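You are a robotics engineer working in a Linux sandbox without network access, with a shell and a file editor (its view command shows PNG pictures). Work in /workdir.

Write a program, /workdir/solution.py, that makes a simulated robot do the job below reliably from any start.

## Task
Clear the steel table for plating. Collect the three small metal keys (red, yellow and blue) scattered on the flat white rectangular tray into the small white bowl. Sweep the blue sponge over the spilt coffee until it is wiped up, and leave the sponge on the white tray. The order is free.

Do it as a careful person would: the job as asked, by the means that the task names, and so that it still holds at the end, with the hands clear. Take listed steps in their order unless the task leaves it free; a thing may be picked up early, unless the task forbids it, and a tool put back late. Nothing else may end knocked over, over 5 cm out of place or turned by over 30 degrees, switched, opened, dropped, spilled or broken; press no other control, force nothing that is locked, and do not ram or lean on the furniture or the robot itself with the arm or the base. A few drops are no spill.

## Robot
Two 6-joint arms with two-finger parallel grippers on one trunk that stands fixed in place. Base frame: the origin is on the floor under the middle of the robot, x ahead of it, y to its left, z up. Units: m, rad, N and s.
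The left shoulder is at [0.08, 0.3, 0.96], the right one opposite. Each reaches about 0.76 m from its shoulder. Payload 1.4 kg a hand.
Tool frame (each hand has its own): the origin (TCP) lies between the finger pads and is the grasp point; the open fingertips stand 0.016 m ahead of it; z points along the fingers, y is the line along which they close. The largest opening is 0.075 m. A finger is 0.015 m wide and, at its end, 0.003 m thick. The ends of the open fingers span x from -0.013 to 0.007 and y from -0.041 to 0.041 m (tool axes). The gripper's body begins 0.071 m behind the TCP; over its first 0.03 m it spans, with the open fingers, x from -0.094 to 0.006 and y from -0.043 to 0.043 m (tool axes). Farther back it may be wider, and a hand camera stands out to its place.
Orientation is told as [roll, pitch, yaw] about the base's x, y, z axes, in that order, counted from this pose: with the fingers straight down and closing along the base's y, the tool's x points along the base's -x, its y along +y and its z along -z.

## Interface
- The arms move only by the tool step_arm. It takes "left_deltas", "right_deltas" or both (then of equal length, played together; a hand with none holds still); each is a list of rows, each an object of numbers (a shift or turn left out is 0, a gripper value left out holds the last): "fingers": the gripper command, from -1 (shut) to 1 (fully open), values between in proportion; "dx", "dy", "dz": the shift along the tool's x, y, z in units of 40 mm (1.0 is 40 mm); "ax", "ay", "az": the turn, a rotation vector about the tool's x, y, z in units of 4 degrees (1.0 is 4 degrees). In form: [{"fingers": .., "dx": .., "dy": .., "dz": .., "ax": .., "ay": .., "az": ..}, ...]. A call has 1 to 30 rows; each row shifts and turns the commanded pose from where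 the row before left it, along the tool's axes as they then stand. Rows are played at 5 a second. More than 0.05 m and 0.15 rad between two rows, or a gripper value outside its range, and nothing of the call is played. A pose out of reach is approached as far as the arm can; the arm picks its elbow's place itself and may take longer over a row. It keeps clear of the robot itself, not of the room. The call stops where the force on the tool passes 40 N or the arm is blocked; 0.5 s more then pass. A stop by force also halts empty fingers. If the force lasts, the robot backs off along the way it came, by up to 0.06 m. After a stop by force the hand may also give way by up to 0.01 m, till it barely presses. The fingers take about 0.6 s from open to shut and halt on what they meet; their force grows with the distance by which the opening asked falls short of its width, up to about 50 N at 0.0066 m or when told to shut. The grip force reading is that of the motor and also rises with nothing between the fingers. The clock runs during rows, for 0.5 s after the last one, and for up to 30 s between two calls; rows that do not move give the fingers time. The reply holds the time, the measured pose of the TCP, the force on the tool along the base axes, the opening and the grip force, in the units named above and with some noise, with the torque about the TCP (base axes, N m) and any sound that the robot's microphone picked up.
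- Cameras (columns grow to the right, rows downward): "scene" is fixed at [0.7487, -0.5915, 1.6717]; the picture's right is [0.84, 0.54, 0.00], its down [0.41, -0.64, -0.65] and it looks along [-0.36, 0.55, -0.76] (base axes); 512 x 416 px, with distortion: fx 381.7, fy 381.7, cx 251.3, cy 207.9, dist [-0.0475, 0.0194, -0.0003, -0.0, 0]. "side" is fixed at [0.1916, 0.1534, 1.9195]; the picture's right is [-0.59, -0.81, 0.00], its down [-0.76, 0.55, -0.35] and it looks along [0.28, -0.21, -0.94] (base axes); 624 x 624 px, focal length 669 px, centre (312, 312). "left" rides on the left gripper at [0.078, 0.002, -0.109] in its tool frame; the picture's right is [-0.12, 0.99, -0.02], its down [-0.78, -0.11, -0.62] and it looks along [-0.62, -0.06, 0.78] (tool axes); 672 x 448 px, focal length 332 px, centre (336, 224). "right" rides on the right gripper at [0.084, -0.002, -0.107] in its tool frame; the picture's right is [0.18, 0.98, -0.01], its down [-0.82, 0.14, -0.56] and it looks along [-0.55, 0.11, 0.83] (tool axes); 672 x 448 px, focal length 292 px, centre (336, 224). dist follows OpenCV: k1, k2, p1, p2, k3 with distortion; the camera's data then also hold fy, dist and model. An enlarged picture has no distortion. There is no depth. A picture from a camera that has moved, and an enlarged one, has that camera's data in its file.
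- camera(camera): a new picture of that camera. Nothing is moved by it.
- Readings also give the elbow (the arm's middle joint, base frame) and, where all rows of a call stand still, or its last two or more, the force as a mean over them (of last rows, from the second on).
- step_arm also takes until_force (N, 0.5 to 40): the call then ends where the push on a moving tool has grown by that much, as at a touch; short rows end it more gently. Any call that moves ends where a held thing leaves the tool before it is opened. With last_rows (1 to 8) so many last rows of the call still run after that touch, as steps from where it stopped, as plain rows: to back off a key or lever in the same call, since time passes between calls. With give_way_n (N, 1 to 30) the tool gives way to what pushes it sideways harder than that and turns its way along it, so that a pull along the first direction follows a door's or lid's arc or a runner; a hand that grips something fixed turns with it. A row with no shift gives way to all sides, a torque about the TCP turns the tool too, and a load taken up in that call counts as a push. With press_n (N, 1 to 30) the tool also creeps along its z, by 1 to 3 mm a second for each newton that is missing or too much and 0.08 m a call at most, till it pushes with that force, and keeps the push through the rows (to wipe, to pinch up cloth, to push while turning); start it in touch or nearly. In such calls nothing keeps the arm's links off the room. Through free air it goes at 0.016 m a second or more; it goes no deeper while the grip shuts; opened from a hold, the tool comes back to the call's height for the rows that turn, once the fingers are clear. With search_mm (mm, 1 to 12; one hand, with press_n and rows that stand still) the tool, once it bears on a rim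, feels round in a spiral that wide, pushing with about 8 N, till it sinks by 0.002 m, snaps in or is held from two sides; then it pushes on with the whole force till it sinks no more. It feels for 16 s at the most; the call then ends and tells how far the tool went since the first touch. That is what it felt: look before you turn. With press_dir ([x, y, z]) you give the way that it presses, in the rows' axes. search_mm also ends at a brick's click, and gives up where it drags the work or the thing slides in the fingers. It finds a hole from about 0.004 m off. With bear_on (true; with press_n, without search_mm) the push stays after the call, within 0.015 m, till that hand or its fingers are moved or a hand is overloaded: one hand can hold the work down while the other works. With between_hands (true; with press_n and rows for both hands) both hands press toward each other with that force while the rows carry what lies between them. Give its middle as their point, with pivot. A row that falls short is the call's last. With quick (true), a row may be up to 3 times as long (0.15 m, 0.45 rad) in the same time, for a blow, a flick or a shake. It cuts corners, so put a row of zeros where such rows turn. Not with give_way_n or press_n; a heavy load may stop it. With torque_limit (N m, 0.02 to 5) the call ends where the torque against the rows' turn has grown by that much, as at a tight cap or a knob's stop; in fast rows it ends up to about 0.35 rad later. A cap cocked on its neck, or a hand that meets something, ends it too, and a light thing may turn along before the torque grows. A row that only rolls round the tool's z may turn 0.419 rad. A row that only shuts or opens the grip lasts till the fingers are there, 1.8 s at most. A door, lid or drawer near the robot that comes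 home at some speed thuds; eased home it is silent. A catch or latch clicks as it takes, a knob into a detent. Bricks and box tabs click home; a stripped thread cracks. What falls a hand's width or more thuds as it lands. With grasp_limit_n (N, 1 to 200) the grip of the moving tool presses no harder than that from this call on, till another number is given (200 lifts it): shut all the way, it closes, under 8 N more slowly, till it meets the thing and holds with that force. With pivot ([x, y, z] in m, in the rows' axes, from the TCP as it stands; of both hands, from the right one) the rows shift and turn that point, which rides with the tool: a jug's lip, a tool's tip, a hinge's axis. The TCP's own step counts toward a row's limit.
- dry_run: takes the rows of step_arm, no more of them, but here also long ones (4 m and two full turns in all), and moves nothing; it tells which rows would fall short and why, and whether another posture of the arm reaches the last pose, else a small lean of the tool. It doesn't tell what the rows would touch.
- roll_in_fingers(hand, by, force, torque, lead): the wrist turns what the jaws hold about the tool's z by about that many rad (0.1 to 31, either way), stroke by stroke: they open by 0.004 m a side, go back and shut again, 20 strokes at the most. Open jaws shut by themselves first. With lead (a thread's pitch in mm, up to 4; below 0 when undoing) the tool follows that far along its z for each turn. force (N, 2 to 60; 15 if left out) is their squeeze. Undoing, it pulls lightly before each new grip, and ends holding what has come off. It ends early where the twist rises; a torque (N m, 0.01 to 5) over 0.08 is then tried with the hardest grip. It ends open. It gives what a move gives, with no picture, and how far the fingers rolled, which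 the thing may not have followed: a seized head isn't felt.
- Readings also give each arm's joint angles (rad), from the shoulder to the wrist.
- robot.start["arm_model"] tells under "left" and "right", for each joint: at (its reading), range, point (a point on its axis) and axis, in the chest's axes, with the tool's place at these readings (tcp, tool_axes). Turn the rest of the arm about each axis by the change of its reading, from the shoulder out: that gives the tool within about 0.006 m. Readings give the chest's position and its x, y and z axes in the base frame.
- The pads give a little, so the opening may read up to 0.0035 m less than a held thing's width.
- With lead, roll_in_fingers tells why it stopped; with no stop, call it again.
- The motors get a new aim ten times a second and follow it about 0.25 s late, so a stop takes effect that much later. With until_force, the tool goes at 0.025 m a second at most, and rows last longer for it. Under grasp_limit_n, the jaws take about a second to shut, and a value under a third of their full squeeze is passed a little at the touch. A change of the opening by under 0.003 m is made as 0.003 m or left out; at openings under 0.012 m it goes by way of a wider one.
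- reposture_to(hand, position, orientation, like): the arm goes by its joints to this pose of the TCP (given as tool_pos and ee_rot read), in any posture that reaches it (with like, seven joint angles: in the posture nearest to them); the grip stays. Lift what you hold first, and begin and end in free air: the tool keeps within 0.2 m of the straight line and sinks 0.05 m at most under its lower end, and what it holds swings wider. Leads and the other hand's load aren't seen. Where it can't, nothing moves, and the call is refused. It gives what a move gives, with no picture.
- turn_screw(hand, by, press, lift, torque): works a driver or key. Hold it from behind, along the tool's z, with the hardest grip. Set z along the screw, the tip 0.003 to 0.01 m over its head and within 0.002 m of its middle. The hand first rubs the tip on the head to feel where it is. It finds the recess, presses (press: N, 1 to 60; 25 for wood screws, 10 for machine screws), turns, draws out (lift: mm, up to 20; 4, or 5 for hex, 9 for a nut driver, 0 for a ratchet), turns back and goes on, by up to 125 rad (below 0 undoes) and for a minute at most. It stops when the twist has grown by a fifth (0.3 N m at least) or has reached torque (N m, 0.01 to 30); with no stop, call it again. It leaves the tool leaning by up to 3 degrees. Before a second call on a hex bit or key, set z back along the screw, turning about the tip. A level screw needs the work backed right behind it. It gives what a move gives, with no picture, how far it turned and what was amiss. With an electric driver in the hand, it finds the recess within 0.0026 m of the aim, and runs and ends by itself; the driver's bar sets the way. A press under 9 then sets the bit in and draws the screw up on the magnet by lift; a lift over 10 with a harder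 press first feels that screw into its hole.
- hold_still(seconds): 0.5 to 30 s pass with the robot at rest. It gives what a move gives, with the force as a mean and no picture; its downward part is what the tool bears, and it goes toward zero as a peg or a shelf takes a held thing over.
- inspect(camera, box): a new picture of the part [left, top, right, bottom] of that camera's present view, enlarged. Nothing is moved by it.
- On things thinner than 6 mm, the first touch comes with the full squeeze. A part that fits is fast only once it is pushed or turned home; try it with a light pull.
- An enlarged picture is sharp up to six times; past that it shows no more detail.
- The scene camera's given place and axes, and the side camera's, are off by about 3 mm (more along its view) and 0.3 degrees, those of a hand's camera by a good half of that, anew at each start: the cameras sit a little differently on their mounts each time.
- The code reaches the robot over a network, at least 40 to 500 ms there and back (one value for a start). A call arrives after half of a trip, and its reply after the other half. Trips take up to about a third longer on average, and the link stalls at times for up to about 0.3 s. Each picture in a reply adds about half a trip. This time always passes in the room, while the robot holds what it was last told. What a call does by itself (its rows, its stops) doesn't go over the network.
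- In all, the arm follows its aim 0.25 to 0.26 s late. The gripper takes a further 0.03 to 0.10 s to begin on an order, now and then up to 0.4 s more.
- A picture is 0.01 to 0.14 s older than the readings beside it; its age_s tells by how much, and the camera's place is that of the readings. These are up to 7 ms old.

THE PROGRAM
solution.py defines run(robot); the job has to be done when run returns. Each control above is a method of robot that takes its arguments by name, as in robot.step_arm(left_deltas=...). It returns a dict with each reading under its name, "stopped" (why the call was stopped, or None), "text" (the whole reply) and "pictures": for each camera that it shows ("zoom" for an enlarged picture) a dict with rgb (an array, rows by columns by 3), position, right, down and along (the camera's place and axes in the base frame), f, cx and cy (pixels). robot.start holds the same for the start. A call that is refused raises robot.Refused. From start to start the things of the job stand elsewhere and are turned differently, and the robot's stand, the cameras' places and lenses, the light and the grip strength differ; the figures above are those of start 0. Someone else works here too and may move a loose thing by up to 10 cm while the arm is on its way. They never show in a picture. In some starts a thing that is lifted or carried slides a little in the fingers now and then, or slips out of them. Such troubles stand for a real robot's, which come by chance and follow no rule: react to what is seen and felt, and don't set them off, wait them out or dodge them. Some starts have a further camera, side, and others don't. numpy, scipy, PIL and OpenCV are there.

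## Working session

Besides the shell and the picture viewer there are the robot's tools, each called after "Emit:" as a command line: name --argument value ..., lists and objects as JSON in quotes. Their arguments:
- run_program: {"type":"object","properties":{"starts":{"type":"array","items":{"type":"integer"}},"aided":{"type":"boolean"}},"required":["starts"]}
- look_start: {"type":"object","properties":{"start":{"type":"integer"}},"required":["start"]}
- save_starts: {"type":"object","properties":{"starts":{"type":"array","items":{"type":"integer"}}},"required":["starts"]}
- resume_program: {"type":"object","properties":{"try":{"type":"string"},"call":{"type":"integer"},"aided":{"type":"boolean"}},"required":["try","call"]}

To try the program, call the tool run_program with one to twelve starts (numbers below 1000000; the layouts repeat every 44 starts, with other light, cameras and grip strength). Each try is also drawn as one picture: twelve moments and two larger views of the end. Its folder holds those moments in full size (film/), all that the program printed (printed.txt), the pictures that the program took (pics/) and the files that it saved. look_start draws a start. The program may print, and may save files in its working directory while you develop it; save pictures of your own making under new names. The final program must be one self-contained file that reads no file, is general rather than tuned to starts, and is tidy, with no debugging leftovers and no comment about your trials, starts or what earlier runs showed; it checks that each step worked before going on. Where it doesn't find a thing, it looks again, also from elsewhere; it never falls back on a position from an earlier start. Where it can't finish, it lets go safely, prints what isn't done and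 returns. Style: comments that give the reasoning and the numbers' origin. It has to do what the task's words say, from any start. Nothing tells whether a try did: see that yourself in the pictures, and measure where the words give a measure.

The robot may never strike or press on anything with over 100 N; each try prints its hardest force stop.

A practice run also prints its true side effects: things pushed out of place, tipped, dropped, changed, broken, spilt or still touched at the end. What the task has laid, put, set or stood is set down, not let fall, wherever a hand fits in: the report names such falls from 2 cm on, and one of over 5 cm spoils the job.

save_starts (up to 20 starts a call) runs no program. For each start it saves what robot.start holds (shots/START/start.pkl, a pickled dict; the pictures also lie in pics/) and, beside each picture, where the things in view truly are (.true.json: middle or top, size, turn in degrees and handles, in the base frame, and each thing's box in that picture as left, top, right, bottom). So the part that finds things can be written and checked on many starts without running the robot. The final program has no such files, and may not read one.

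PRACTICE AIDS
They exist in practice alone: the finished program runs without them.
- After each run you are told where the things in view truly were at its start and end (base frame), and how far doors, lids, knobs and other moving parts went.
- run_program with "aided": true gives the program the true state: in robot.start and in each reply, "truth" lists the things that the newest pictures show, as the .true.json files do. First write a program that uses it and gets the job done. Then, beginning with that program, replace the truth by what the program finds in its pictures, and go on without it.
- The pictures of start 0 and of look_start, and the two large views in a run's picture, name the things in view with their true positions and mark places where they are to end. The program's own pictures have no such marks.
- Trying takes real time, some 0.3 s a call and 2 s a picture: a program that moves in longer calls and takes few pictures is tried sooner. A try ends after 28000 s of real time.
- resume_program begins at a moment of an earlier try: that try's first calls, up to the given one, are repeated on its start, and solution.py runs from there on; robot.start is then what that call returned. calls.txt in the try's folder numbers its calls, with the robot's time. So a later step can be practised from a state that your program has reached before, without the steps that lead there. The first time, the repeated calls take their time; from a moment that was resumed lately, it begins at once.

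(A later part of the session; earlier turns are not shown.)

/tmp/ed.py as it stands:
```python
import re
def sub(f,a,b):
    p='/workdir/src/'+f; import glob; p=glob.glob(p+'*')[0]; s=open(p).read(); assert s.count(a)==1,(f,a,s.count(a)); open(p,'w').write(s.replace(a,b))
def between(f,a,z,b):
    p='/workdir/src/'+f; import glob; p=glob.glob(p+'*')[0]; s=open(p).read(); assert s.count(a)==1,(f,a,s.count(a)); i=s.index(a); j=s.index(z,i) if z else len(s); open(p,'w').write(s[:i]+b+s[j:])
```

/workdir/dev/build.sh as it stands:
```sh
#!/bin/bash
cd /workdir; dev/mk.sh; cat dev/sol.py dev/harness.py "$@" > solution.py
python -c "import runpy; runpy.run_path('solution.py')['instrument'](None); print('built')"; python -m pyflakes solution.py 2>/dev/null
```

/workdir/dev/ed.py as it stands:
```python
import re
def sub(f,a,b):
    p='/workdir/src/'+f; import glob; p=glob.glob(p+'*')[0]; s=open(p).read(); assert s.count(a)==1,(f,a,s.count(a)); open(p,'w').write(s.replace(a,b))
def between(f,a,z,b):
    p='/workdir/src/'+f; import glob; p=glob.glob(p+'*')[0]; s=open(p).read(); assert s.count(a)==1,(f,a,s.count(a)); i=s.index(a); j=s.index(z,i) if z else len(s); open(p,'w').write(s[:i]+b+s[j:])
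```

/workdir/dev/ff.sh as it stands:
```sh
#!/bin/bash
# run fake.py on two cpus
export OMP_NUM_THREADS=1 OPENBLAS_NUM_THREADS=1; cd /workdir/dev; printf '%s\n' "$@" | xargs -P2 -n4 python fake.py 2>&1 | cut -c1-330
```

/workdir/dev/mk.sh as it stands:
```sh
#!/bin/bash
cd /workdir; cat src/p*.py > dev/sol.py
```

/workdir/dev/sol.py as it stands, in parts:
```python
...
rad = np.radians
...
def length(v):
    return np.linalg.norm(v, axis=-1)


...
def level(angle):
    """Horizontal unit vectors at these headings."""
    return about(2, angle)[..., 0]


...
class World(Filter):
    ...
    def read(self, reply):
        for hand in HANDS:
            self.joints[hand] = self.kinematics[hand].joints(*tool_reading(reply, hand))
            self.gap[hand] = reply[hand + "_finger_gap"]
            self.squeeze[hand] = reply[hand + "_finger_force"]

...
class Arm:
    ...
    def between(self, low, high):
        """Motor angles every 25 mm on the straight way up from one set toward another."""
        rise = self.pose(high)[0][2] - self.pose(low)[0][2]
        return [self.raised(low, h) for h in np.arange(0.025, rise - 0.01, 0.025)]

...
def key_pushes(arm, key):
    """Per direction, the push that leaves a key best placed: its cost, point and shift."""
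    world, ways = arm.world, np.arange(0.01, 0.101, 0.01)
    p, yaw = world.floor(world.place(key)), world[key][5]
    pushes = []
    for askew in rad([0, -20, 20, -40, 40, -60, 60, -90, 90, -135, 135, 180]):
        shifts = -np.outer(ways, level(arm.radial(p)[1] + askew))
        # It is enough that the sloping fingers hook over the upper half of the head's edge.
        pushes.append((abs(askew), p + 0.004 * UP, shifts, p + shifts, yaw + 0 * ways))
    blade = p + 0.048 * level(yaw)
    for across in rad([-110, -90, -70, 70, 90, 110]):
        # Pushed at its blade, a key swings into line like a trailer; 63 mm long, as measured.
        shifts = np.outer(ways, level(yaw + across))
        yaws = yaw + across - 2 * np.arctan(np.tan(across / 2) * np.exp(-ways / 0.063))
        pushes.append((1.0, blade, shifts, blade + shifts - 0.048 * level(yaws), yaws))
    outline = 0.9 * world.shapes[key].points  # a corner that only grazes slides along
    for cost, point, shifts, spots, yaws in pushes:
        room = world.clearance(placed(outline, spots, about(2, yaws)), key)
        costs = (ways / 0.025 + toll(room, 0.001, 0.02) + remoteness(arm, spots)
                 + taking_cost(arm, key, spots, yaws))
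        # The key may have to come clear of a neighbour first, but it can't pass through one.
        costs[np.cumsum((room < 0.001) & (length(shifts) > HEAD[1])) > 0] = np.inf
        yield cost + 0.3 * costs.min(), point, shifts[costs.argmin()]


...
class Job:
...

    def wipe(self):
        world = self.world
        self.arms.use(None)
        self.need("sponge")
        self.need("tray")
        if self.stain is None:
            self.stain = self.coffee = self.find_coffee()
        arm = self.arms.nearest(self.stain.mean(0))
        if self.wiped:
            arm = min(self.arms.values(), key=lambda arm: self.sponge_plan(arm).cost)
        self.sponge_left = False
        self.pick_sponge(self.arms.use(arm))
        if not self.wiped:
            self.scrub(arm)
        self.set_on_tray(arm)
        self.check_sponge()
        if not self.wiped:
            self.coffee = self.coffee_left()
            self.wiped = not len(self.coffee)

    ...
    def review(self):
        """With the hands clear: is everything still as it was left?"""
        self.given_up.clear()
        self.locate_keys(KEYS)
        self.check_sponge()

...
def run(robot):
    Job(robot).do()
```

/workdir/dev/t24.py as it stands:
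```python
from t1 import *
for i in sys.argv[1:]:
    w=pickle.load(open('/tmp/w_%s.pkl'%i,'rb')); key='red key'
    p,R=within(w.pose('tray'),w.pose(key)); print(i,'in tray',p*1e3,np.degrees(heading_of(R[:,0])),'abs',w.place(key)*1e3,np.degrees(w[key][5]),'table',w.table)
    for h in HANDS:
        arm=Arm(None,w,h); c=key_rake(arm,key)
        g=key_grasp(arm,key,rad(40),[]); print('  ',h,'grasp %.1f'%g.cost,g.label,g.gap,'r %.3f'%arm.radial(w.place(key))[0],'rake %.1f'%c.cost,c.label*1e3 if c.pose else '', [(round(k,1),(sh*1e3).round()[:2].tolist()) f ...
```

```bash
cd /workdir/dev && export PYTHONPATH=.:$PYTHONPATH; python - <<'EOF'
from ed import *
between('p6','''    blade = p + 0.048 * level(yaw)''','    outline = 0.9 *','''    # Pushed at its blade, a key swings into line like a trailer 63 mm long (measured). The
    # fingers slide off a blade easily, so such pushes are shorter and come second.
    blade = p + 0.048 * level(yaw)
    for across in rad([-110, -90, -70, 70, 90, 110]):
        shifts = np.outer(0.6 * ways, level(yaw + across))
        yaws = yaw + across - 2 * np.arctan(np.tan(across / 2) * np.exp(-length(shifts) / 0.063))
        pushes.append((2.5, blade, shifts, blade + shifts - 0.048 * level(yaws), yaws))
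''')
sub('p6','costs = (ways / 0.025 + toll','costs = (length(shifts) / 0.025 + toll')
EOF
./mk.sh; python t24.py 97 110 124 | grep right | cut -c1-110; ./ff.sh 41 1041 2041 1131 2131 1226 2226 1037; awk 'length>100' sol.py; cd ..; dev/build.sh dev/trace.py
```

```text
   right grasp 10.9 ('red key', 19) 0.053 r 0.639 rake 6.9 [-19.1   6.0  -0.0] [(np.float64(6.9), [-35.0, -9.0
   right grasp 16.5 ('red key', 19) 0.049999999999999996 r 0.619 rake 6.7 [25.3 16.1  0.0] [(np.float64(9.8), 
   right grasp 15.9 ('red key', 19) 0.049999999999999996 r 0.631 rake 7.3 [23.6 18.5  0.0] [(np.float64(10.1),
41 Rb g7 c2.9 t40 >B 8,28,s20| Ly g0 c0.6 t35 >T 14| Ry g2 c2.1 t40 >B 0,35,s15| Lr RAKE 80 c5.3| Rr g9 c3.7 t40 >B 0,42,s10| Ls g c0.4 t35 >T 27| 237s+21
1041 Ly g0 c0.5 t35 >B 16,55,s23| Lb g12 c3.6 t43 >T 22| Rb g2 c2.0 t40 >B 0,35,s15| Lr RAKE 80 c5.3| Rr g9 c3.7 t40 >B 0,42,s10| Ls g c0.4 t35 >T 27| 235s+21
2041 Rb g7 c2.9 t40 >B 8,28,s20| Ly g2 c0.9 t38 >T 14| Ry g2 c1.9 t40 >B 0,35,s15| Lr RAKE 80 c5.3| Rr g9 c3.7 t40 >B 0,42,s10| Ls g c0.4 t35 >T 27| 240s+21
1131 Ry g19 c6.3 t45 >B 16,55,s22| Lb g4 c1.0 t40 >T 12| Rb g10 c3.0 t43 >B 16,66,s22| Rr RAKE 60 c8.1| Rr g12 c3.6 t40 >B 16,69,s24| Ls g c0.8 t45 >T 24| 243s+32
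2131 Lb g4 c1.0 t40 >T 12| Rb g10 c3.0 t43 >B 16,63,s22| Rr RAKE 60 c8.1| Rr g12 c3.6 t40 >B 16,66,s24| (blade) Ly RAKE 60 c9.3| Ly g1 c2.1 t45 >T 15| Ry g10 c4.3 t45 >B 24,64,s22| Ls g c0.8 t45 >T 24| 300s+55
1226 Lb g4 c1.1 t43 >T 13| Rb g6 c3.4 t45 >B 8,44,s0| Ry RAKE 60 c8.3| Ry g9 c3.1 t43 >B 8,45,s17| Rr RAKE 10 c17.1| Rr RAKE 10 c18.7| (blade) Rr RAKE 6 c22.1| Ls g c2.3 t45 >T 21| Not done: the red key is not in the bowl. 276s+65
2226 Rr g19 c4.7 t40 >B 8,44,s18| Ry RAKE 50 c6.7| Ry g9 c3.3 t43 >B 8,45,s17| Lb RAKE 100 c12.4| Lb g4 c5.2 t48 >T 12| Rb g6 c2.6 t43 >B 8,47,s3| Ls g c2.3 t45 >T 21| 262s+33
1037 Rr g13 c3.8 t43 >B 0,44,s8| Rb RAKE 50 c6.6| Rb g9 c2.6 t43 >B 8,45,s17| Ly g2 c8.3 t30 >T 14| Ry g2 c1.9 t45 >B 8,42,s0| Ls g c0.6 t40 >T 23| 240s+35
built
```

Emit:
run_program --starts '[402,404,406,409,412,414,417,419,422,423]' --aided true

```text
start 402: the program ran to its end; ended at 385 s after 169 calls; force stops 0; side effects: none; picture: runs/035_start402/film.png
truly, at the start (base frame, m): van key middle [0.643, -0.042, 0.89], turned 25.0 degrees; soup bowl middle [0.723, -0.205, 0.91], turned -77.0 degrees; gas key middle [0.697, -0.049, 0.89], turned 7.0 degrees; gate key middle [0.658, 0.052, 0.89], turned -135.0 degrees; blue sponge middle [0.493, 0.304, 0.899]; flat white tray middle [0.689, 0.018, 0.888], turned 14.0 degrees; dinner plate middle [0.558, -0.468, 0.89], turned -80.0 degrees; dinner plate middle [0.558, -0.468, 0.897], turned -80.0 degrees; dinner plate middle [0.558, -0.468, 0.903], turned -80.0 degrees; dinner plate middle [0.558, -0.468, 0.91], turned -80.0 degrees; dinner plate middle [0.558, -0.468, 0.916], turned -80.0 degrees; dinner plate middle [0.558, -0.468, 0.923], turned -80.0 degrees; plating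 table left drawer middle [0.572, -0.222, 0.743], slid to 0.0 (shut 0.0, open 0.4)
truly, at the end (base frame, m): van key middle [0.723, -0.198, 0.898], turned 12.0 degrees; soup bowl middle [0.725, -0.205, 0.91], turned -77.0 degrees; gas key middle [0.734, -0.207, 0.92], turned 16.0 degrees; gate key middle [0.734, -0.206, 0.906], turned -81.0 degrees; blue sponge middle [0.68, 0.057, 0.903]; flat white tray middle [0.7, 0.022, 0.888], turned 16.0 degrees; dinner plate middle [0.558, -0.468, 0.923], turned -80.0 degrees; dinner plate middle [0.558, -0.468, 0.916], turned -80.0 degrees; dinner plate middle [0.558, -0.468, 0.91], turned -80.0 degrees; dinner plate middle [0.558, -0.468, 0.903], turned -80.0 degrees; dinner plate middle [0.558, -0.468, 0.897], turned -80.0 degrees; dinner plate middle [0.558, -0.468, 0.89], turned -80.0 degrees; plating table left drawer middle [0.572, -0.222, 0.743], slid to 0.0 (shut 0.0, open 0.4)
truly, parts that move: plating table left drawer slides from 0 (shut) to 400 (open) mm: 0 at the start, 0 to 0 on the way, 0 at the end
right hand has no free pose for the yellow key. Done.

start 404: the program ran to its end; ended at 244 s after 134 calls; force stops 0; side effects: none; picture: runs/035_start404/film.png
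truly, at the start (base frame, m): van key middle [0.578, 0.09, 0.883], turned 0.0 degrees; soup bowl middle [0.567, -0.168, 0.902], turned -2.0 degrees; gas key middle [0.626, 0.035, 0.883], turned -10.0 degrees; gate key middle [0.629, 0.142, 0.883], turned -133.0 degrees; blue sponge middle [0.487, 0.353, 0.892]; flat white tray middle [0.639, 0.102, 0.88], turned -3.0 degrees; dinner plate middle [0.581, -0.385, 0.889], turned -104.0 degrees; dinner plate middle [0.581, -0.385, 0.883], turned -104.0 degrees; dinner plate middle [0.581, -0.385, 0.896], turned -104.0 degrees; dinner plate middle [0.581, -0.385, 0.902], turned -104.0 degrees; dinner plate middle [0.581, -0.385, 0.909], turned -104.0 degrees; dinner plate middle [0.581, -0.385, 0.915], turned -104.0 degrees; plating table left drawer middle [0.579, -0.172, 0.736], slid to 0.0 (shut 0.0, open 0.4)
truly, at the end (base frame, m): van key middle [0.562, -0.163, 0.89], turned 49.0 degrees; soup bowl middle [0.567, -0.168, 0.902], turned -2.0 degrees; gas key middle [0.56, -0.168, 0.913], turned -14.0 degrees; gate key middle [0.578, -0.17, 0.899], turned -133.0 degrees; blue sponge middle [0.638, 0.134, 0.896]; flat white tray middle [0.644, 0.101, 0.88], turned -3.0 degrees; dinner plate middle [0.581, -0.385, 0.915], turned -104.0 degrees; dinner plate middle [0.581, -0.385, 0.909], turned -104.0 degrees; dinner plate middle [0.581, -0.385, 0.902], turned -104.0 degrees; dinner plate middle [0.581, -0.385, 0.896], turned -104.0 degrees; dinner plate middle [0.581, -0.385, 0.889], turned -104.0 degrees; dinner plate middle [0.581, -0.385, 0.883], turned -104.0 degrees; plating table left drawer middle [0.579, -0.172, 0.736], slid to 0.0 (shut 0.0, open 0.4)
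truly, parts that move: plating table left drawer slides from 0 (shut) to 400 (open) mm: 0 at the start, 0 to 0 on the way, 0 at the end
Done.

start 406: the program ran to its end; ended at 257 s after 129 calls; force stops 0; side effects: none; picture: runs/035_start406/film.png
truly, at the start (base frame, m): van key middle [0.602, -0.065, 0.879], turned -14.0 degrees; soup bowl middle [0.553, -0.224, 0.899], turned -88.0 degrees; gas key middle [0.582, 0.053, 0.879], turned -176.0 degrees; gate key middle [0.553, -0.018, 0.879], turned -173.0 degrees; blue sponge middle [0.484, 0.29, 0.888]; flat white tray middle [0.604, 0.015, 0.877], turned 2.0 degrees; spoon middle [0.402, -0.238, 0.702], turned -87.0 degrees; spoon middle [0.45, -0.235, 0.702], turned -90.0 degrees; plating table left drawer middle [0.48, -0.24, 0.732], slid to 0.0773 (shut 0.0, open 0.4); spoon middle [0.5, -0.232, 0.702], turned -89.0 degrees; dinner plate middle [0.549, -0.535, 0.886], turned -131.0 degrees; dinner plate middle [0.549, -0.535, 0.892], turned -131.0 degrees; dinner plate middle [0.549, -0.535, 0.879], turned -131.0 degrees; dinner plate middle [0.549, -0.535, 0.899], turned -131.0 degrees; dinner plate middle [0.549, -0.535, 0.905], turned -131.0 degrees; dinner plate middle [0.549, -0.535, 0.912], turned -131.0 degrees
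truly, at the end (base frame, m): van key middle [0.551, -0.215, 0.896], turned -80.0 degrees; soup bowl middle [0.553, -0.224, 0.899], turned -88.0 degrees; gas key middle [0.55, -0.217, 0.907], turned 150.0 degrees; gate key middle [0.546, -0.227, 0.887], turned 103.0 degrees; blue sponge middle [0.596, 0.064, 0.892]; flat white tray middle [0.611, 0.014, 0.877], turned 3.0 degrees; spoon middle [0.402, -0.238, 0.702], turned -87.0 degrees; plating table left drawer middle [0.48, -0.24, 0.732], slid to 0.0773 (shut 0.0, open 0.4); spoon middle [0.45, -0.235, 0.702], turned -90.0 degrees; dinner plate middle [0.549, -0.535, 0.912], turned -131.0 degrees; dinner plate middle [0.549, -0.535, 0.905], turned -131.0 degrees; dinner plate middle [0.549, -0.535, 0.899], turned -131.0 degrees; dinner plate middle [0.549, -0.535, 0.892], turned -131.0 degrees; dinner plate middle [0.549, -0.535, 0.886], turned -131.0 degrees; dinner plate middle [0.549, -0.535, 0.879], turned -131.0 degrees
truly, parts that move: plating table left drawer slides from 0 (shut) to 400 (open) mm: 77.3 at the start, 77.3 to 77.3 on the way, 77.3 at the end
Done.

start 409: the program ran to its end; ended at 301 s after 156 calls; force stops 0; side effects: none; picture: runs/035_start409/film.png
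truly, at the start (base frame, m): van key middle [0.489, 0.04, 0.89], turned 2.0 degrees; soup bowl middle [0.571, -0.232, 0.91], turned 93.0 degrees; gas key middle [0.464, 0.124, 0.89], turned 70.0 degrees; gate key middle [0.419, 0.055, 0.89], turned -173.0 degrees; blue sponge middle [0.512, 0.352, 0.9]; flat white tray middle [0.487, 0.094, 0.888], turned 2.0 degrees; spoon middle [0.448, -0.178, 0.713], turned -85.0 degrees; spoon middle [0.495, -0.174, 0.713], turned -88.0 degrees; plating table left drawer middle [0.526, -0.178, 0.744], slid to 0.0761 (shut 0.0, open 0.4); spoon middle [0.546, -0.17, 0.713], turned -87.0 degrees; dinner plate middle [0.669, -0.488, 0.891], turned -31.0 degrees; dinner plate middle [0.669, -0.488, 0.897], turned -31.0 degrees; dinner plate middle [0.669, -0.488, 0.904], turned -31.0 degrees; dinner plate middle [0.669, -0.488, 0.91], turned -31.0 degrees; dinner plate middle [0.669, -0.488, 0.917], turned -31.0 degrees; dinner plate middle [0.669, -0.488, 0.923], turned -31.0 degrees
truly, at the end (base frame, m): van key middle [0.567, -0.232, 0.898], turned -83.0 degrees; soup bowl middle [0.571, -0.232, 0.91], turned 93.0 degrees; gas key middle [0.569, -0.234, 0.907], turned 98.0 degrees; gate key middle [0.57, -0.23, 0.915], turned 98.0 degrees; blue sponge middle [0.493, 0.091, 0.904]; flat white tray middle [0.49, 0.094, 0.888], turned 2.0 degrees; spoon middle [0.448, -0.178, 0.713], turned -85.0 degrees; plating table left drawer middle [0.526, -0.178, 0.744], slid to 0.0761 (shut 0.0, open 0.4); spoon middle [0.495, -0.174, 0.713], turned -88.0 degrees; spoon middle [0.546, -0.17, 0.713], turned -87.0 degrees; dinner plate middle [0.669, -0.488, 0.923], turned -31.0 degrees; dinner plate middle [0.669, -0.488, 0.917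], turned -31.0 degrees; dinner plate middle [0.669, -0.488, 0.91], turned -31.0 degrees; dinner plate middle [0.669, -0.488, 0.904], turned -31.0 degrees; dinner plate middle [0.669, -0.488, 0.897], turned -31.0 degrees; dinner plate middle [0.669, -0.488, 0.891], turned -31.0 degrees
truly, parts that move: plating table left drawer slides from 0 (shut) to 400 (open) mm: 76.1 at the start, 76.1 to 76.1 on the way, 76.1 at the end
Done.

start 412: the program ran to its end; ended at 319 s after 148 calls; force stops 0; side effects: none; picture: runs/035_start412/film.png
truly, at the start (base frame, m): van key middle [0.645, 0.042, 0.884], turned 91.0 degrees; soup bowl middle [0.714, -0.247, 0.904], turned 22.0 degrees; gas key middle [0.611, -0.065, 0.884], turned -156.0 degrees; gate key middle [0.679, -0.06, 0.884], turned -2.0 degrees; blue sponge middle [0.472, 0.292, 0.893]; flat white tray middle [0.659, -0.003, 0.882], turned 13.0 degrees; plating table left drawer middle [0.565, -0.233, 0.737], slid to 0.0 (shut 0.0, open 0.4); dinner plate middle [0.601, -0.452, 0.891], turned -140.0 degrees; dinner plate middle [0.601, -0.452, 0.884], turned -140.0 degrees; dinner plate middle [0.601, -0.452, 0.897], turned -140.0 degrees; dinner plate middle [0.601, -0.452, 0.904], turned -140.0 degrees; dinner plate middle [0.601, -0.452, 0.91], turned -140.0 degrees; dinner plate middle [0.601, -0.452, 0.917], turned -140.0 degrees; onion middle [0.315, 0.559, 0.54], turned -127.0 degrees
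truly, at the end (base frame, m): van key middle [0.71, -0.245, 0.911], turned 96.0 degrees; soup bowl middle [0.713, -0.247, 0.904], turned 22.0 degrees; gas key middle [0.718, -0.251, 0.894], turned -165.0 degrees; gate key middle [0.717, -0.242, 0.903], turned 19.0 degrees; blue sponge middle [0.647, 0.03, 0.897]; flat white tray middle [0.666, -0.004, 0.882], turned 13.0 degrees; dinner plate middle [0.601, -0.452, 0.917], turned -140.0 degrees; dinner plate middle [0.601, -0.452, 0.91], turned -140.0 degrees; dinner plate middle [0.601, -0.452, 0.904], turned -140.0 degrees; dinner plate middle [0.601, -0.452, 0.897], turned -140.0 degrees; dinner plate middle [0.601, -0.452, 0.891], turned -140.0 degrees; dinner plate middle [0.601, -0.452, 0.884], turned -140.0 degrees; plating table left drawer middle [0.565, -0.233, 0.737], slid to 0.0 (shut 0.0, open 0.4)
truly, parts that move: plating table left drawer slides from 0 (shut) to 400 (open) mm: 0 at the start, 0 to 0 on the way, 0 at the end
Done.

start 414: the program ran to its end; ended at 291 s after 145 calls; force stops 0; side effects: none; picture: runs/035_start414/film.png
truly, at the start (base frame, m): van key middle [0.462, -0.117, 0.887], turned 18.0 degrees; soup bowl middle [0.555, -0.293, 0.907], turned 90.0 degrees; gas key middle [0.406, -0.072, 0.887], turned 8.0 degrees; gate key middle [0.447, -0.021, 0.887], turned -116.0 degrees; blue sponge middle [0.476, 0.3, 0.897]; flat white tray middle [0.479, -0.036, 0.885], turned 2.0 degrees; dinner plate middle [0.486, -0.501, 0.888], turned -58.0 degrees; dinner plate middle [0.486, -0.501, 0.894], turned -58.0 degrees; dinner plate middle [0.486, -0.501, 0.901], turned -58.0 degrees; dinner plate middle [0.486, -0.501, 0.907], turned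 -58.0 degrees; dinner plate middle [0.486, -0.501, 0.914], turned -58.0 degrees; dinner plate middle [0.486, -0.501, 0.92], turned -58.0 degrees; plating table left drawer middle [0.532, -0.229, 0.741], slid to 0.0 (shut 0.0, open 0.4)
truly, at the end (base frame, m): van key middle [0.553, -0.294, 0.897], turned -87.0 degrees; soup bowl middle [0.555, -0.293, 0.907], turned 90.0 degrees; gas key middle [0.551, -0.296, 0.906], turned 4.0 degrees; gate key middle [0.55, -0.281, 0.915], turned -97.0 degrees; blue sponge middle [0.483, -0.036, 0.901]; flat white tray middle [0.478, -0.035, 0.885], turned -1.0 degrees; dinner plate middle [0.486, -0.501, 0.92], turned -58.0 degrees; dinner plate middle [0.486, -0.501, 0.914], turned -58.0 degrees; dinner plate middle [0.486, -0.501, 0.907], turned -58.0 degrees; dinner plate middle [0.486, -0.501, 0.901], turned -58.0 degrees; dinner plate middle [0.486, -0.501, 0.894], turned -58.0 degrees; dinner plate middle [0.486, -0.501, 0.888], turned -58.0 degrees; plating table left drawer middle [0.532, -0.229, 0.741], slid to 0.0 (shut 0.0, open 0.4)
truly, parts that move: plating table left drawer slides from 0 (shut) to 400 (open) mm: 0 at the start, 0 to 0 on the way, 0 at the end
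blue key has slipped out. Done.

start 417: the program ran to its end; ended at 306 s after 170 calls; force stops 0; side effects: none; picture: runs/035_start417/film.png
truly, at the start (base frame, m): van key middle [0.636, -0.057, 0.879], turned 5.0 degrees; soup bowl middle [0.716, -0.258, 0.899], turned -31.0 degrees; gas key middle [0.592, -0.054, 0.879], turned 10.0 degrees; gate key middle [0.624, 0.048, 0.879], turned 10.0 degrees; blue sponge middle [0.464, 0.295, 0.888]; flat white tray middle [0.634, 0.011, 0.876], turned 10.0 degrees; plating table left drawer middle [0.569, -0.227, 0.732], slid to 0.0 (shut 0.0, open 0.4); dinner plate middle [0.634, -0.498, 0.886], turned -131.0 degrees; dinner plate middle [0.634, -0.498, 0.892], turned -131.0 degrees; dinner plate middle [0.634, -0.498, 0.879], turned -131.0 degrees; dinner plate middle [0.634, -0.498, 0.899], turned -131.0 degrees; dinner plate middle [0.634, -0.498, 0.905], turned -131.0 degrees; dinner plate middle [0.634, -0.498, 0.912], turned -131.0 degrees
truly, at the end (base frame, m): van key middle [0.718, -0.26, 0.894], turned -100.0 degrees; soup bowl middle [0.716, -0.258, 0.899], turned -31.0 degrees; gas key middle [0.713, -0.251, 0.886], turned 36.0 degrees; gate key middle [0.737, -0.258, 0.902], turned -18.0 degrees; blue sponge middle [0.636, 0.053, 0.892]; flat white tray middle [0.644, 0.012, 0.876], turned 11.0 degrees; plating table left drawer middle [0.569, -0.227, 0.732], slid to 0.0 (shut 0.0, open 0.4); dinner plate middle [0.634, -0.498, 0.912], turned -131.0 degrees; dinner plate middle [0.634, -0.498, 0.905], turned -131.0 degrees; dinner plate middle [0.634, -0.498, 0.899], turned -131.0 degrees; dinner plate middle [0.634, -0.498, 0.892], turned -131.0 degrees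; dinner plate middle [0.634, -0.498, 0.886], turned -131.0 degrees; dinner plate middle [0.634, -0.498, 0.879], turned -131.0 degrees
truly, parts that move: plating table left drawer slides from 0 (shut) to 400 (open) mm: 0 at the start, 0 to 0 on the way, 0 at the end
Done.

start 419: the program ran to its end; ended at 298 s after 144 calls; force stops 0; side effects: none; picture: runs/035_start419/film.png
truly, at the start (base frame, m): van key middle [0.552, -0.064, 0.898], turned 26.0 degrees; soup bowl middle [0.634, -0.254, 0.918], turned -119.0 degrees; gas key middle [0.552, 0.017, 0.898], turned -160.0 degrees; gate key middle [0.491, -0.044, 0.898], turned 15.0 degrees; blue sponge middle [0.497, 0.281, 0.908]; flat white tray middle [0.554, 0.016, 0.896], turned 3.0 degrees; plating table left drawer middle [0.553, -0.249, 0.752], slid to 0.0 (shut 0.0, open 0.4); dinner plate middle [0.505, -0.555, 0.899], turned -92.0 degrees; dinner plate middle [0.505, -0.555, 0.905], turned -92.0 degrees; dinner plate middle [0.505, -0.555, 0.912], turned -92.0 degrees; dinner plate middle [0.505, -0.555, 0.918], turned -92.0 degrees; dinner plate middle [0.505, -0.555, 0.925], turned -92.0 degrees; dinner plate middle [0.505, -0.555, 0.931], turned -92.0 degrees; onion middle [0.365, 0.563, 0.554], turned -132.0 degrees
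truly, at the end (base frame, m): van key middle [0.632, -0.258, 0.925], turned 94.0 degrees; soup bowl middle [0.634, -0.254, 0.918], turned -119.0 degrees; gas key middle [0.62, -0.252, 0.913], turned 144.0 degrees; gate key middle [0.641, -0.252, 0.906], turned -83.0 degrees; blue sponge middle [0.559, 0.02, 0.912]; flat white tray middle [0.56, 0.019, 0.896], turned 5.0 degrees; dinner plate middle [0.505, -0.555, 0.931], turned -92.0 degrees; dinner plate middle [0.505, -0.555, 0.925], turned -92.0 degrees; dinner plate middle [0.505, -0.555, 0.918], turned -92.0 degrees; dinner plate middle [0.505, -0.555, 0.912], turned -92.0 degrees; dinner plate middle [0.505, -0.555, 0.905], turned -92.0 degrees; dinner plate middle [0.505, -0.555, 0.899], turned -92.0 degrees; plating table left drawer middle [0.553, -0.249, 0.752], slid to 0.0 (shut 0.0, open 0.4)
truly, parts that move: plating table left drawer slides from 0 (shut) to 400 (open) mm: 0 at the start, 0 to 0 on the way, 0 at the end
Done.

start 422: the program ran to its end; ended at 306 s after 167 calls; force stops 0; side effects: none; picture: runs/035_start422/film.png
truly, at the start (base frame, m): van key middle [0.686, 0.059, 0.892], turned -120.0 degrees; soup bowl middle [0.775, -0.274, 0.912], turned -107.0 degrees; gas key middle [0.635, -0.015, 0.892], turned 141.0 degrees; gate key middle [0.646, -0.068, 0.892], turned 130.0 degrees; blue sponge middle [0.531, 0.275, 0.902]; flat white tray middle [0.681, 0.004, 0.89], turned -13.0 degrees; plating table left drawer middle [0.539, -0.257, 0.746], slid to 0.0 (shut 0.0, open 0.4); dinner plate middle [0.495, -0.517, 0.893], turned -117.0 degrees; dinner plate middle [0.495, -0.517, 0.899], turned -117.0 degrees; dinner plate middle [0.495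, -0.517, 0.906], turned -117.0 degrees; dinner plate middle [0.495, -0.517, 0.912], turned -117.0 degrees; dinner plate middle [0.495, -0.517, 0.919], turned -117.0 degrees; dinner plate middle [0.495, -0.517, 0.925], turned -117.0 degrees
truly, at the end (base frame, m): van key middle [0.774, -0.275, 0.918], turned -89.0 degrees; soup bowl middle [0.775, -0.274, 0.912], turned -107.0 degrees; gas key middle [0.769, -0.275, 0.909], turned 96.0 degrees; gate key middle [0.768, -0.273, 0.9], turned 89.0 degrees; blue sponge middle [0.688, 0.059, 0.906]; flat white tray middle [0.686, 0.004, 0.89], turned -13.0 degrees; dinner plate middle [0.495, -0.517, 0.925], turned -117.0 degrees; dinner plate middle [0.495, -0.517, 0.919], turned -117.0 degrees; dinner plate middle [0.495, -0.517, 0.912], turned -117.0 degrees; dinner plate middle [0.495, -0.517, 0.906], turned -117.0 degrees; dinner plate middle [0.495, -0.517, 0.899], turned -117.0 degrees; dinner plate middle [0.495, -0.517, 0.893], turned -117.0 degrees; plating table left drawer middle [0.539, -0.257, 0.746], slid to 0.0 (shut 0.0, open 0.4)
truly, parts that move: plating table left drawer slides from 0 (shut) to 400 (open) mm: 0 at the start, 0 to 0 on the way, 0 at the end
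Done.

start 423: the program ran to its end; ended at 477 s after 216 calls; force stops 0; side effects: none; picture: runs/035_start423/film.png
truly, at the start (base frame, m): van key middle [0.597, 0.051, 0.898], turned 31.0 degrees; soup bowl middle [0.679, -0.2, 0.918], turned -22.0 degrees; gas key middle [0.671, 0.058, 0.898], turned 3.0 degrees; gate key middle [0.61, 0.113, 0.898], turned 40.0 degrees; blue sponge middle [0.472, 0.362, 0.907]; flat white tray middle [0.647, 0.115, 0.895], turned 19.0 degrees; plating table left drawer middle [0.565, -0.163, 0.751], slid to 0.0 (shut 0.0, open 0.4); dinner plate middle [0.579, -0.486, 0.898], turned -126.0 degrees; dinner plate middle [0.579, -0.486, 0.905], turned -126.0 degrees; dinner plate middle [0.579, -0.486, 0.911], turned -126.0 degrees; dinner plate middle [0.579, -0.486, 0.918], turned -126.0 degrees; dinner plate middle [0.579, -0.486, 0.924], turned -126.0 degrees; dinner plate middle [0.579, -0.486, 0.93], turned -126.0 degrees
truly, at the end (base frame, m): van key middle [0.682, -0.204, 0.905], turned 30.0 degrees; soup bowl middle [0.679, -0.2, 0.918], turned -22.0 degrees; gas key middle [0.676, -0.204, 0.93], turned -54.0 degrees; gate key middle [0.681, -0.199, 0.913], turned 30.0 degrees; blue sponge middle [0.626, 0.155, 0.911]; flat white tray middle [0.652, 0.118, 0.895], turned 19.0 degrees; dinner plate middle [0.579, -0.486, 0.93], turned -126.0 degrees; dinner plate middle [0.579, -0.486, 0.924], turned -126.0 degrees; dinner plate middle [0.579, -0.486, 0.918], turned -126.0 degrees; dinner plate middle [0.579, -0.486, 0.911], turned -126.0 degrees; dinner plate middle [0.579, -0.486, 0.905], turned -126.0 degrees; dinner plate middle [0.579, -0.486, 0.898], turned -126.0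 degrees; plating table left drawer middle [0.565, -0.163, 0.751], slid to 0.0 (shut 0.0, open 0.4)
truly, parts that move: plating table left drawer slides from 0 (shut) to 400 (open) mm: 0 at the start, 0 to 0 on the way, 0 at the end
Done.
```

```bash
cd /workdir/dev && export PYTHONPATH=.:$PYTHONPATH; rm -rf /tmp/src_v8; cp -r ../src /tmp/src_v8; python verify.py $(ls ../runs | grep '^035'); for s in 423 414 402; do echo == $s; grep "approach\|PRINT\|rake_key\|set_on_tray\|put_in_bowl" ../runs/035_start$s/trace.txt | cut -c1-80; done
```

```text
== 423
27 approach right red key cost 6.0 ('red key', 13) 0.065
30 put_in_bowl cpu 44
38 rake_key cpu 57
45 approach left blue key cost 2.7 [-0.0  0.0 -0.0] 0.0
59 approach left blue key cost 0.7 ('blue key', 0) 0.042
62 set_on_tray cpu 76
78 approach right blue key cost 6.8 ('blue key', 19) 0.059
81 put_in_bowl cpu 83
88 rake_key cpu 89
96 approach left yellow key cost 6.5 [-0.1  0.0 -0.0] 0.0
110 approach left yellow key cost 2.9 ('yellow key', 10) 0.066
113 set_on_tray cpu 102
127 approach right yellow key cost 4.9 ('yellow key', 9) 0.066
130 put_in_bowl cpu 106
154 approach left sponge cost 0.5 None 0.075
181 set_on_tray cpu 109
216 PRINT Done.
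== 414
21 approach right red key cost 1.0 ('red key', 0) 0.042
24 put_in_bowl cpu 35
38 approach right blue key cost 0.9 ('blue key', 4) 0.046
41 PRINT Setback: the blue key has slipped out.
55 approach right yellow key cost 3.1 ('yellow key', 13) 0.065
58 put_in_bowl cpu 57
72 approach right blue key cost 0.6 ('blue key', 0) 0.042
75 put_in_bowl cpu 61
98 approach left sponge cost 0.4 None 0.075
122 set_on_tray cpu 63
145 PRINT Done.
== 402
22 approach right red key cost 4.0 ('red key', 13) 0.065
25 put_in_bowl cpu 31
36 PRINT Setback: the right hand has no free pose for the yellow key.
44 approach left blue key cost 1.0 ('blue key', 4) 0.046
48 set_on_tray cpu 38
63 approach right blue key cost 3.2 ('blue key', 6) 0.052
66 put_in_bowl cpu 43
74 rake_key cpu 48
82 approach right yellow key cost 7.4 [-0.1  0.0 -0.0] 0.0
97 approach right yellow key cost 3.6 ('yellow key', 12) 0.065
100 put_in_bowl cpu 55
122 approach left sponge cost 2.9 None 0.075
148 set_on_tray cpu 57
169 PRINT Done.
```

View /workdir/view/z.png

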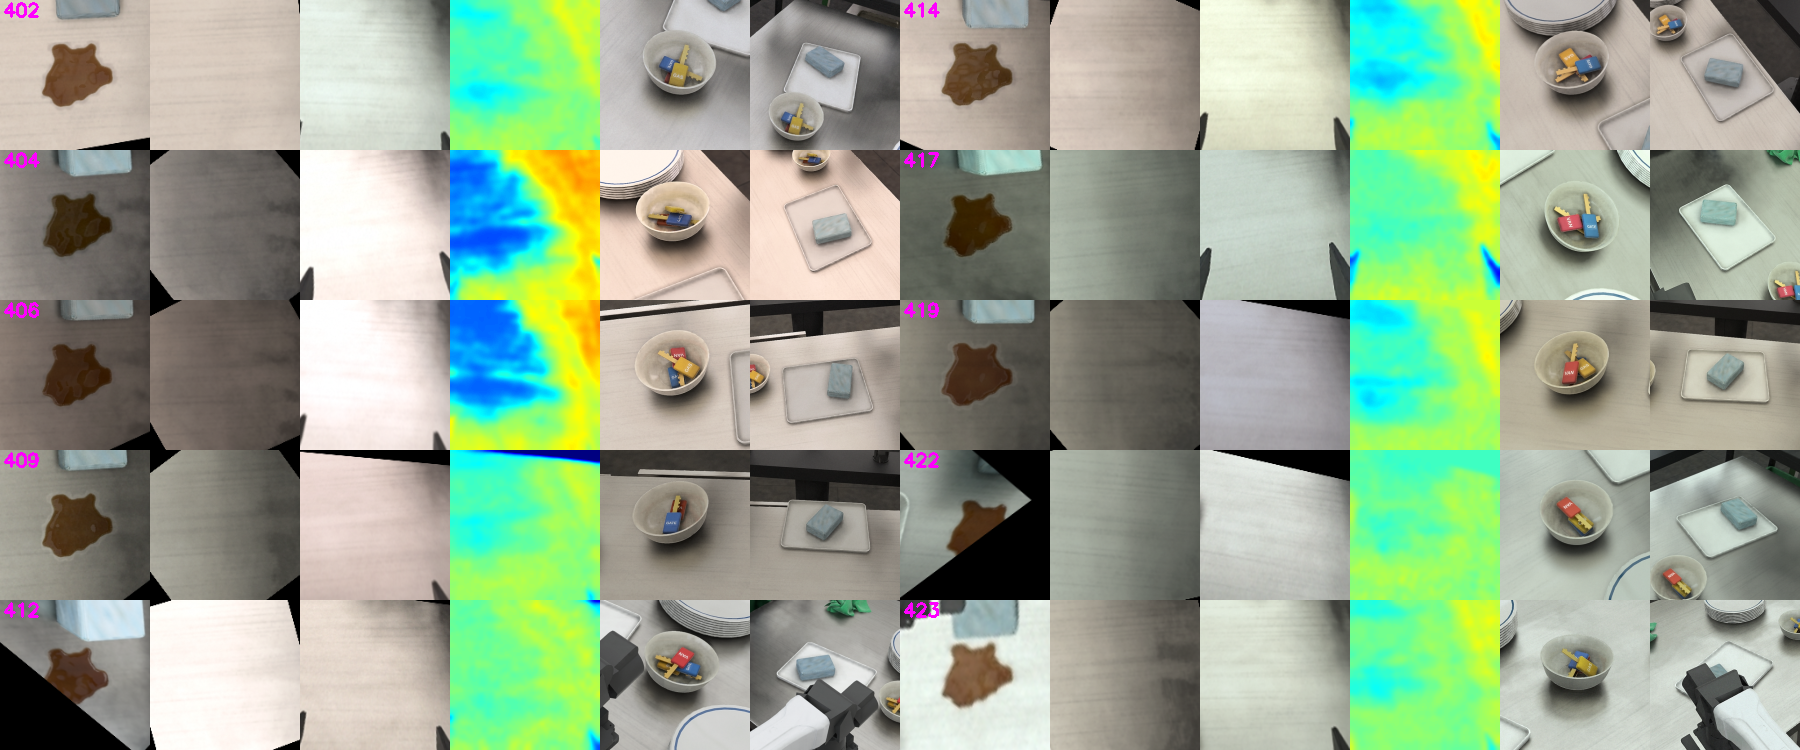

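```bash
cd /workdir/dev && export PYTHONPATH=.:$PYTHONPATH; python - <<'EOF'
from ed import *
sub('p7','''        """With the hands clear: is everything still as it was left?"""
        self.given_up.clear()
''','''        """With the hands clear: is everything as it was left? What isn't gets a new chance."""
        self.given_up.clear()
        self.raked.clear()
''')
EOF
./mk.sh; cp sol.py ../solution.py; cd ..; awk 'length>100' solution.py; grep -n -i "truth\|trial\|\bruns\?\b\|debug\|open(\|pickle\|start [0-9]\|TODO" solution.py; python - <<'EOF'
import ast,re
s=open('/workdir/solution.py').read(); t=ast.parse(s)
names=[n.name for n in ast.walk(t) if isinstance(n,(ast.FunctionDef,ast.ClassDef))]+[x.id for n in t.body if isinstance(n,ast.Assign) for x in ast.walk(n.targets[0]) if isinstance(x,ast.Name)]
print('unused:',[n for n in set(names) if len(re.findall(r'\b'+n+r'\b',s))<2])
for f in ast.walk(t):
    if isinstance(f,ast.FunctionDef):
        st={x.id for x in ast.walk(f) if isinstance(x,ast.Name) and isinstance(x.ctx,ast.Store)}; ld={x.id for x in ast.walk(f) if isinstance(x,ast.Name) and isinstance(x.ctx,ast.Load)}
        if st-ld-{'_'}: print(f.name,st-ld)
EOF
sed -n '/^def key_pushes/,/^def key_rake/p' solution.py; wc -l solution.py
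```

```text
212:    """A square of a horizontal plane, resampled from a picture; rows run along x."""
387:        run = np.r_[0, np.cumsum(length(np.diff(loop, axis=0)))]
388:        ticks = np.linspace(0, run[-1], int(run[-1] / 0.003), endpoint=False)
389:        self.points = np.stack([np.interp(ticks, run, c) for c in loop.T], 1) + UP * height
402:        for start, run in zip(self.wall, np.diff(self.wall, axis=0)):
403:            along = np.clip((section - start) @ run / (run @ run), 0, 1)
404:            gaps.append(length(section - start - along[..., None] * run))
514:# middle of its head and its x runs along the blade; the blade's teeth are left out.
1864:def run(robot):
unused: ['__getitem__']
wipe {'world'}
def key_pushes(arm, key):
    """Per direction, the push that leaves a key best placed: its cost, point and shift."""
    world, ways = arm.world, np.arange(0.01, 0.101, 0.01)
    p, yaw = world.floor(world.place(key)), world[key][5]
    pushes = []
    for askew in rad([0, -20, 20, -40, 40, -60, 60, -90, 90, -135, 135, 180]):
        shifts = -np.outer(ways, level(arm.radial(p)[1] + askew))
        # It is enough that the sloping fingers hook over the upper half of the head's edge.
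        pushes.append((abs(askew), p + 0.004 * UP, shifts, p + shifts, yaw + 0 * ways))
    # Pushed at its blade, a key swings into line like a trailer 63 mm long (measured). The
    # fingers slide off a blade easily, so such pushes are shorter and come second.
    blade = p + 0.048 * level(yaw)
    for across in rad([-110, -90, -70, 70, 90, 110]):
        shifts = np.outer(0.6 * ways, level(yaw + across))
        yaws = yaw + across - 2 * np.arctan(np.tan(across / 2) * np.exp(-length(shifts) / 0.063))
        pushes.append((2.5, blade, shifts, blade + shifts - 0.048 * level(yaws), yaws))
    outline = 0.9 * world.shapes[key].points  # a corner that only grazes slides along
    for cost, point, shifts, spots, yaws in pushes:
        room = world.clearance(placed(outline, spots, about(2, yaws)), key)
        costs = (length(shifts) / 0.025 + toll(room, 0.001, 0.02) + remoteness(arm, spots)
                 + taking_cost(arm, key, spots, yaws))
        # The key may have to come clear of a neighbour first, but it can't pass through one.
        costs[np.cumsum((room < 0.001) & (length(shifts) > HEAD[1])) > 0] = np.inf
        yield cost + 0.3 * costs.min(), point, shifts[costs.argmin()]


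def key_rake(arm, key):
1865 solution.py
```

```bash
cd /workdir/dev && export PYTHONPATH=.:$PYTHONPATH; python - <<'EOF'
from ed import *
sub('p7','''    def wipe(self):
        world = self.world
''','''    def wipe(self):
''')
sub('p2','''        run = np.r_[0, np.cumsum(length(np.diff(loop, axis=0)))]
        ticks = np.linspace(0, run[-1], int(run[-1] / 0.003), endpoint=False)
        self.points = np.stack([np.interp(ticks, run, c)''','''        arc = np.r_[0, np.cumsum(length(np.diff(loop, axis=0)))]
        ticks = np.linspace(0, arc[-1], int(arc[-1] / 0.003), endpoint=False)
        self.points = np.stack([np.interp(ticks, arc, c)''')
sub('p2','''        for start, run in zip(self.wall, np.diff(self.wall, axis=0)):
            along = np.clip((section - start) @ run / (run @ run), 0, 1)
            gaps.append(length(section - start - along[..., None] * run))''','''        for start, leg in zip(self.wall, np.diff(self.wall, axis=0)):
            along = np.clip((section - start) @ leg / (leg @ leg), 0, 1)
            gaps.append(length(section - start - along[..., None] * leg))''')
sub('p6','''    # Pushed at its blade, a key swings into line like a trailer 63 mm long (measured). The
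    # fingers slide off a blade easily, so such pushes are shorter and come second.
''','''    # Pushed at its blade, 48 mm from a head that rubs at a radius of 27 mm, a key swings
    # into line like a trailer of 48 + 27 * 27 / 48 = 63 mm. The fingers slide off a blade
    # easily, so such pushes are shorter and come second.
''')
EOF
./mk.sh; cp sol.py ../solution.py; awk 'length>100' sol.py; ./ff.sh 41; python -c "
import numpy as np; s=np.random.default_rng().integers(1000,999999,11); print(s.tolist(), (s%44).tolist())"
```

```text
41 Rb g7 c2.9 t40 >B 8,28,s20| Ly g0 c0.6 t35 >T 14| Ry g2 c2.1 t40 >B 0,35,s15| Lr RAKE 80 c5.3| Rr g9 c3.7 t40 >B 0,42,s10| Ls g c0.4 t35 >T 27| 237s+20
[133989, 58653, 348586, 283278, 668708, 23400, 331383, 630001, 509174, 163600, 371993] [9, 1, 18, 6, 40, 36, 19, 9, 6, 8, 17]
```

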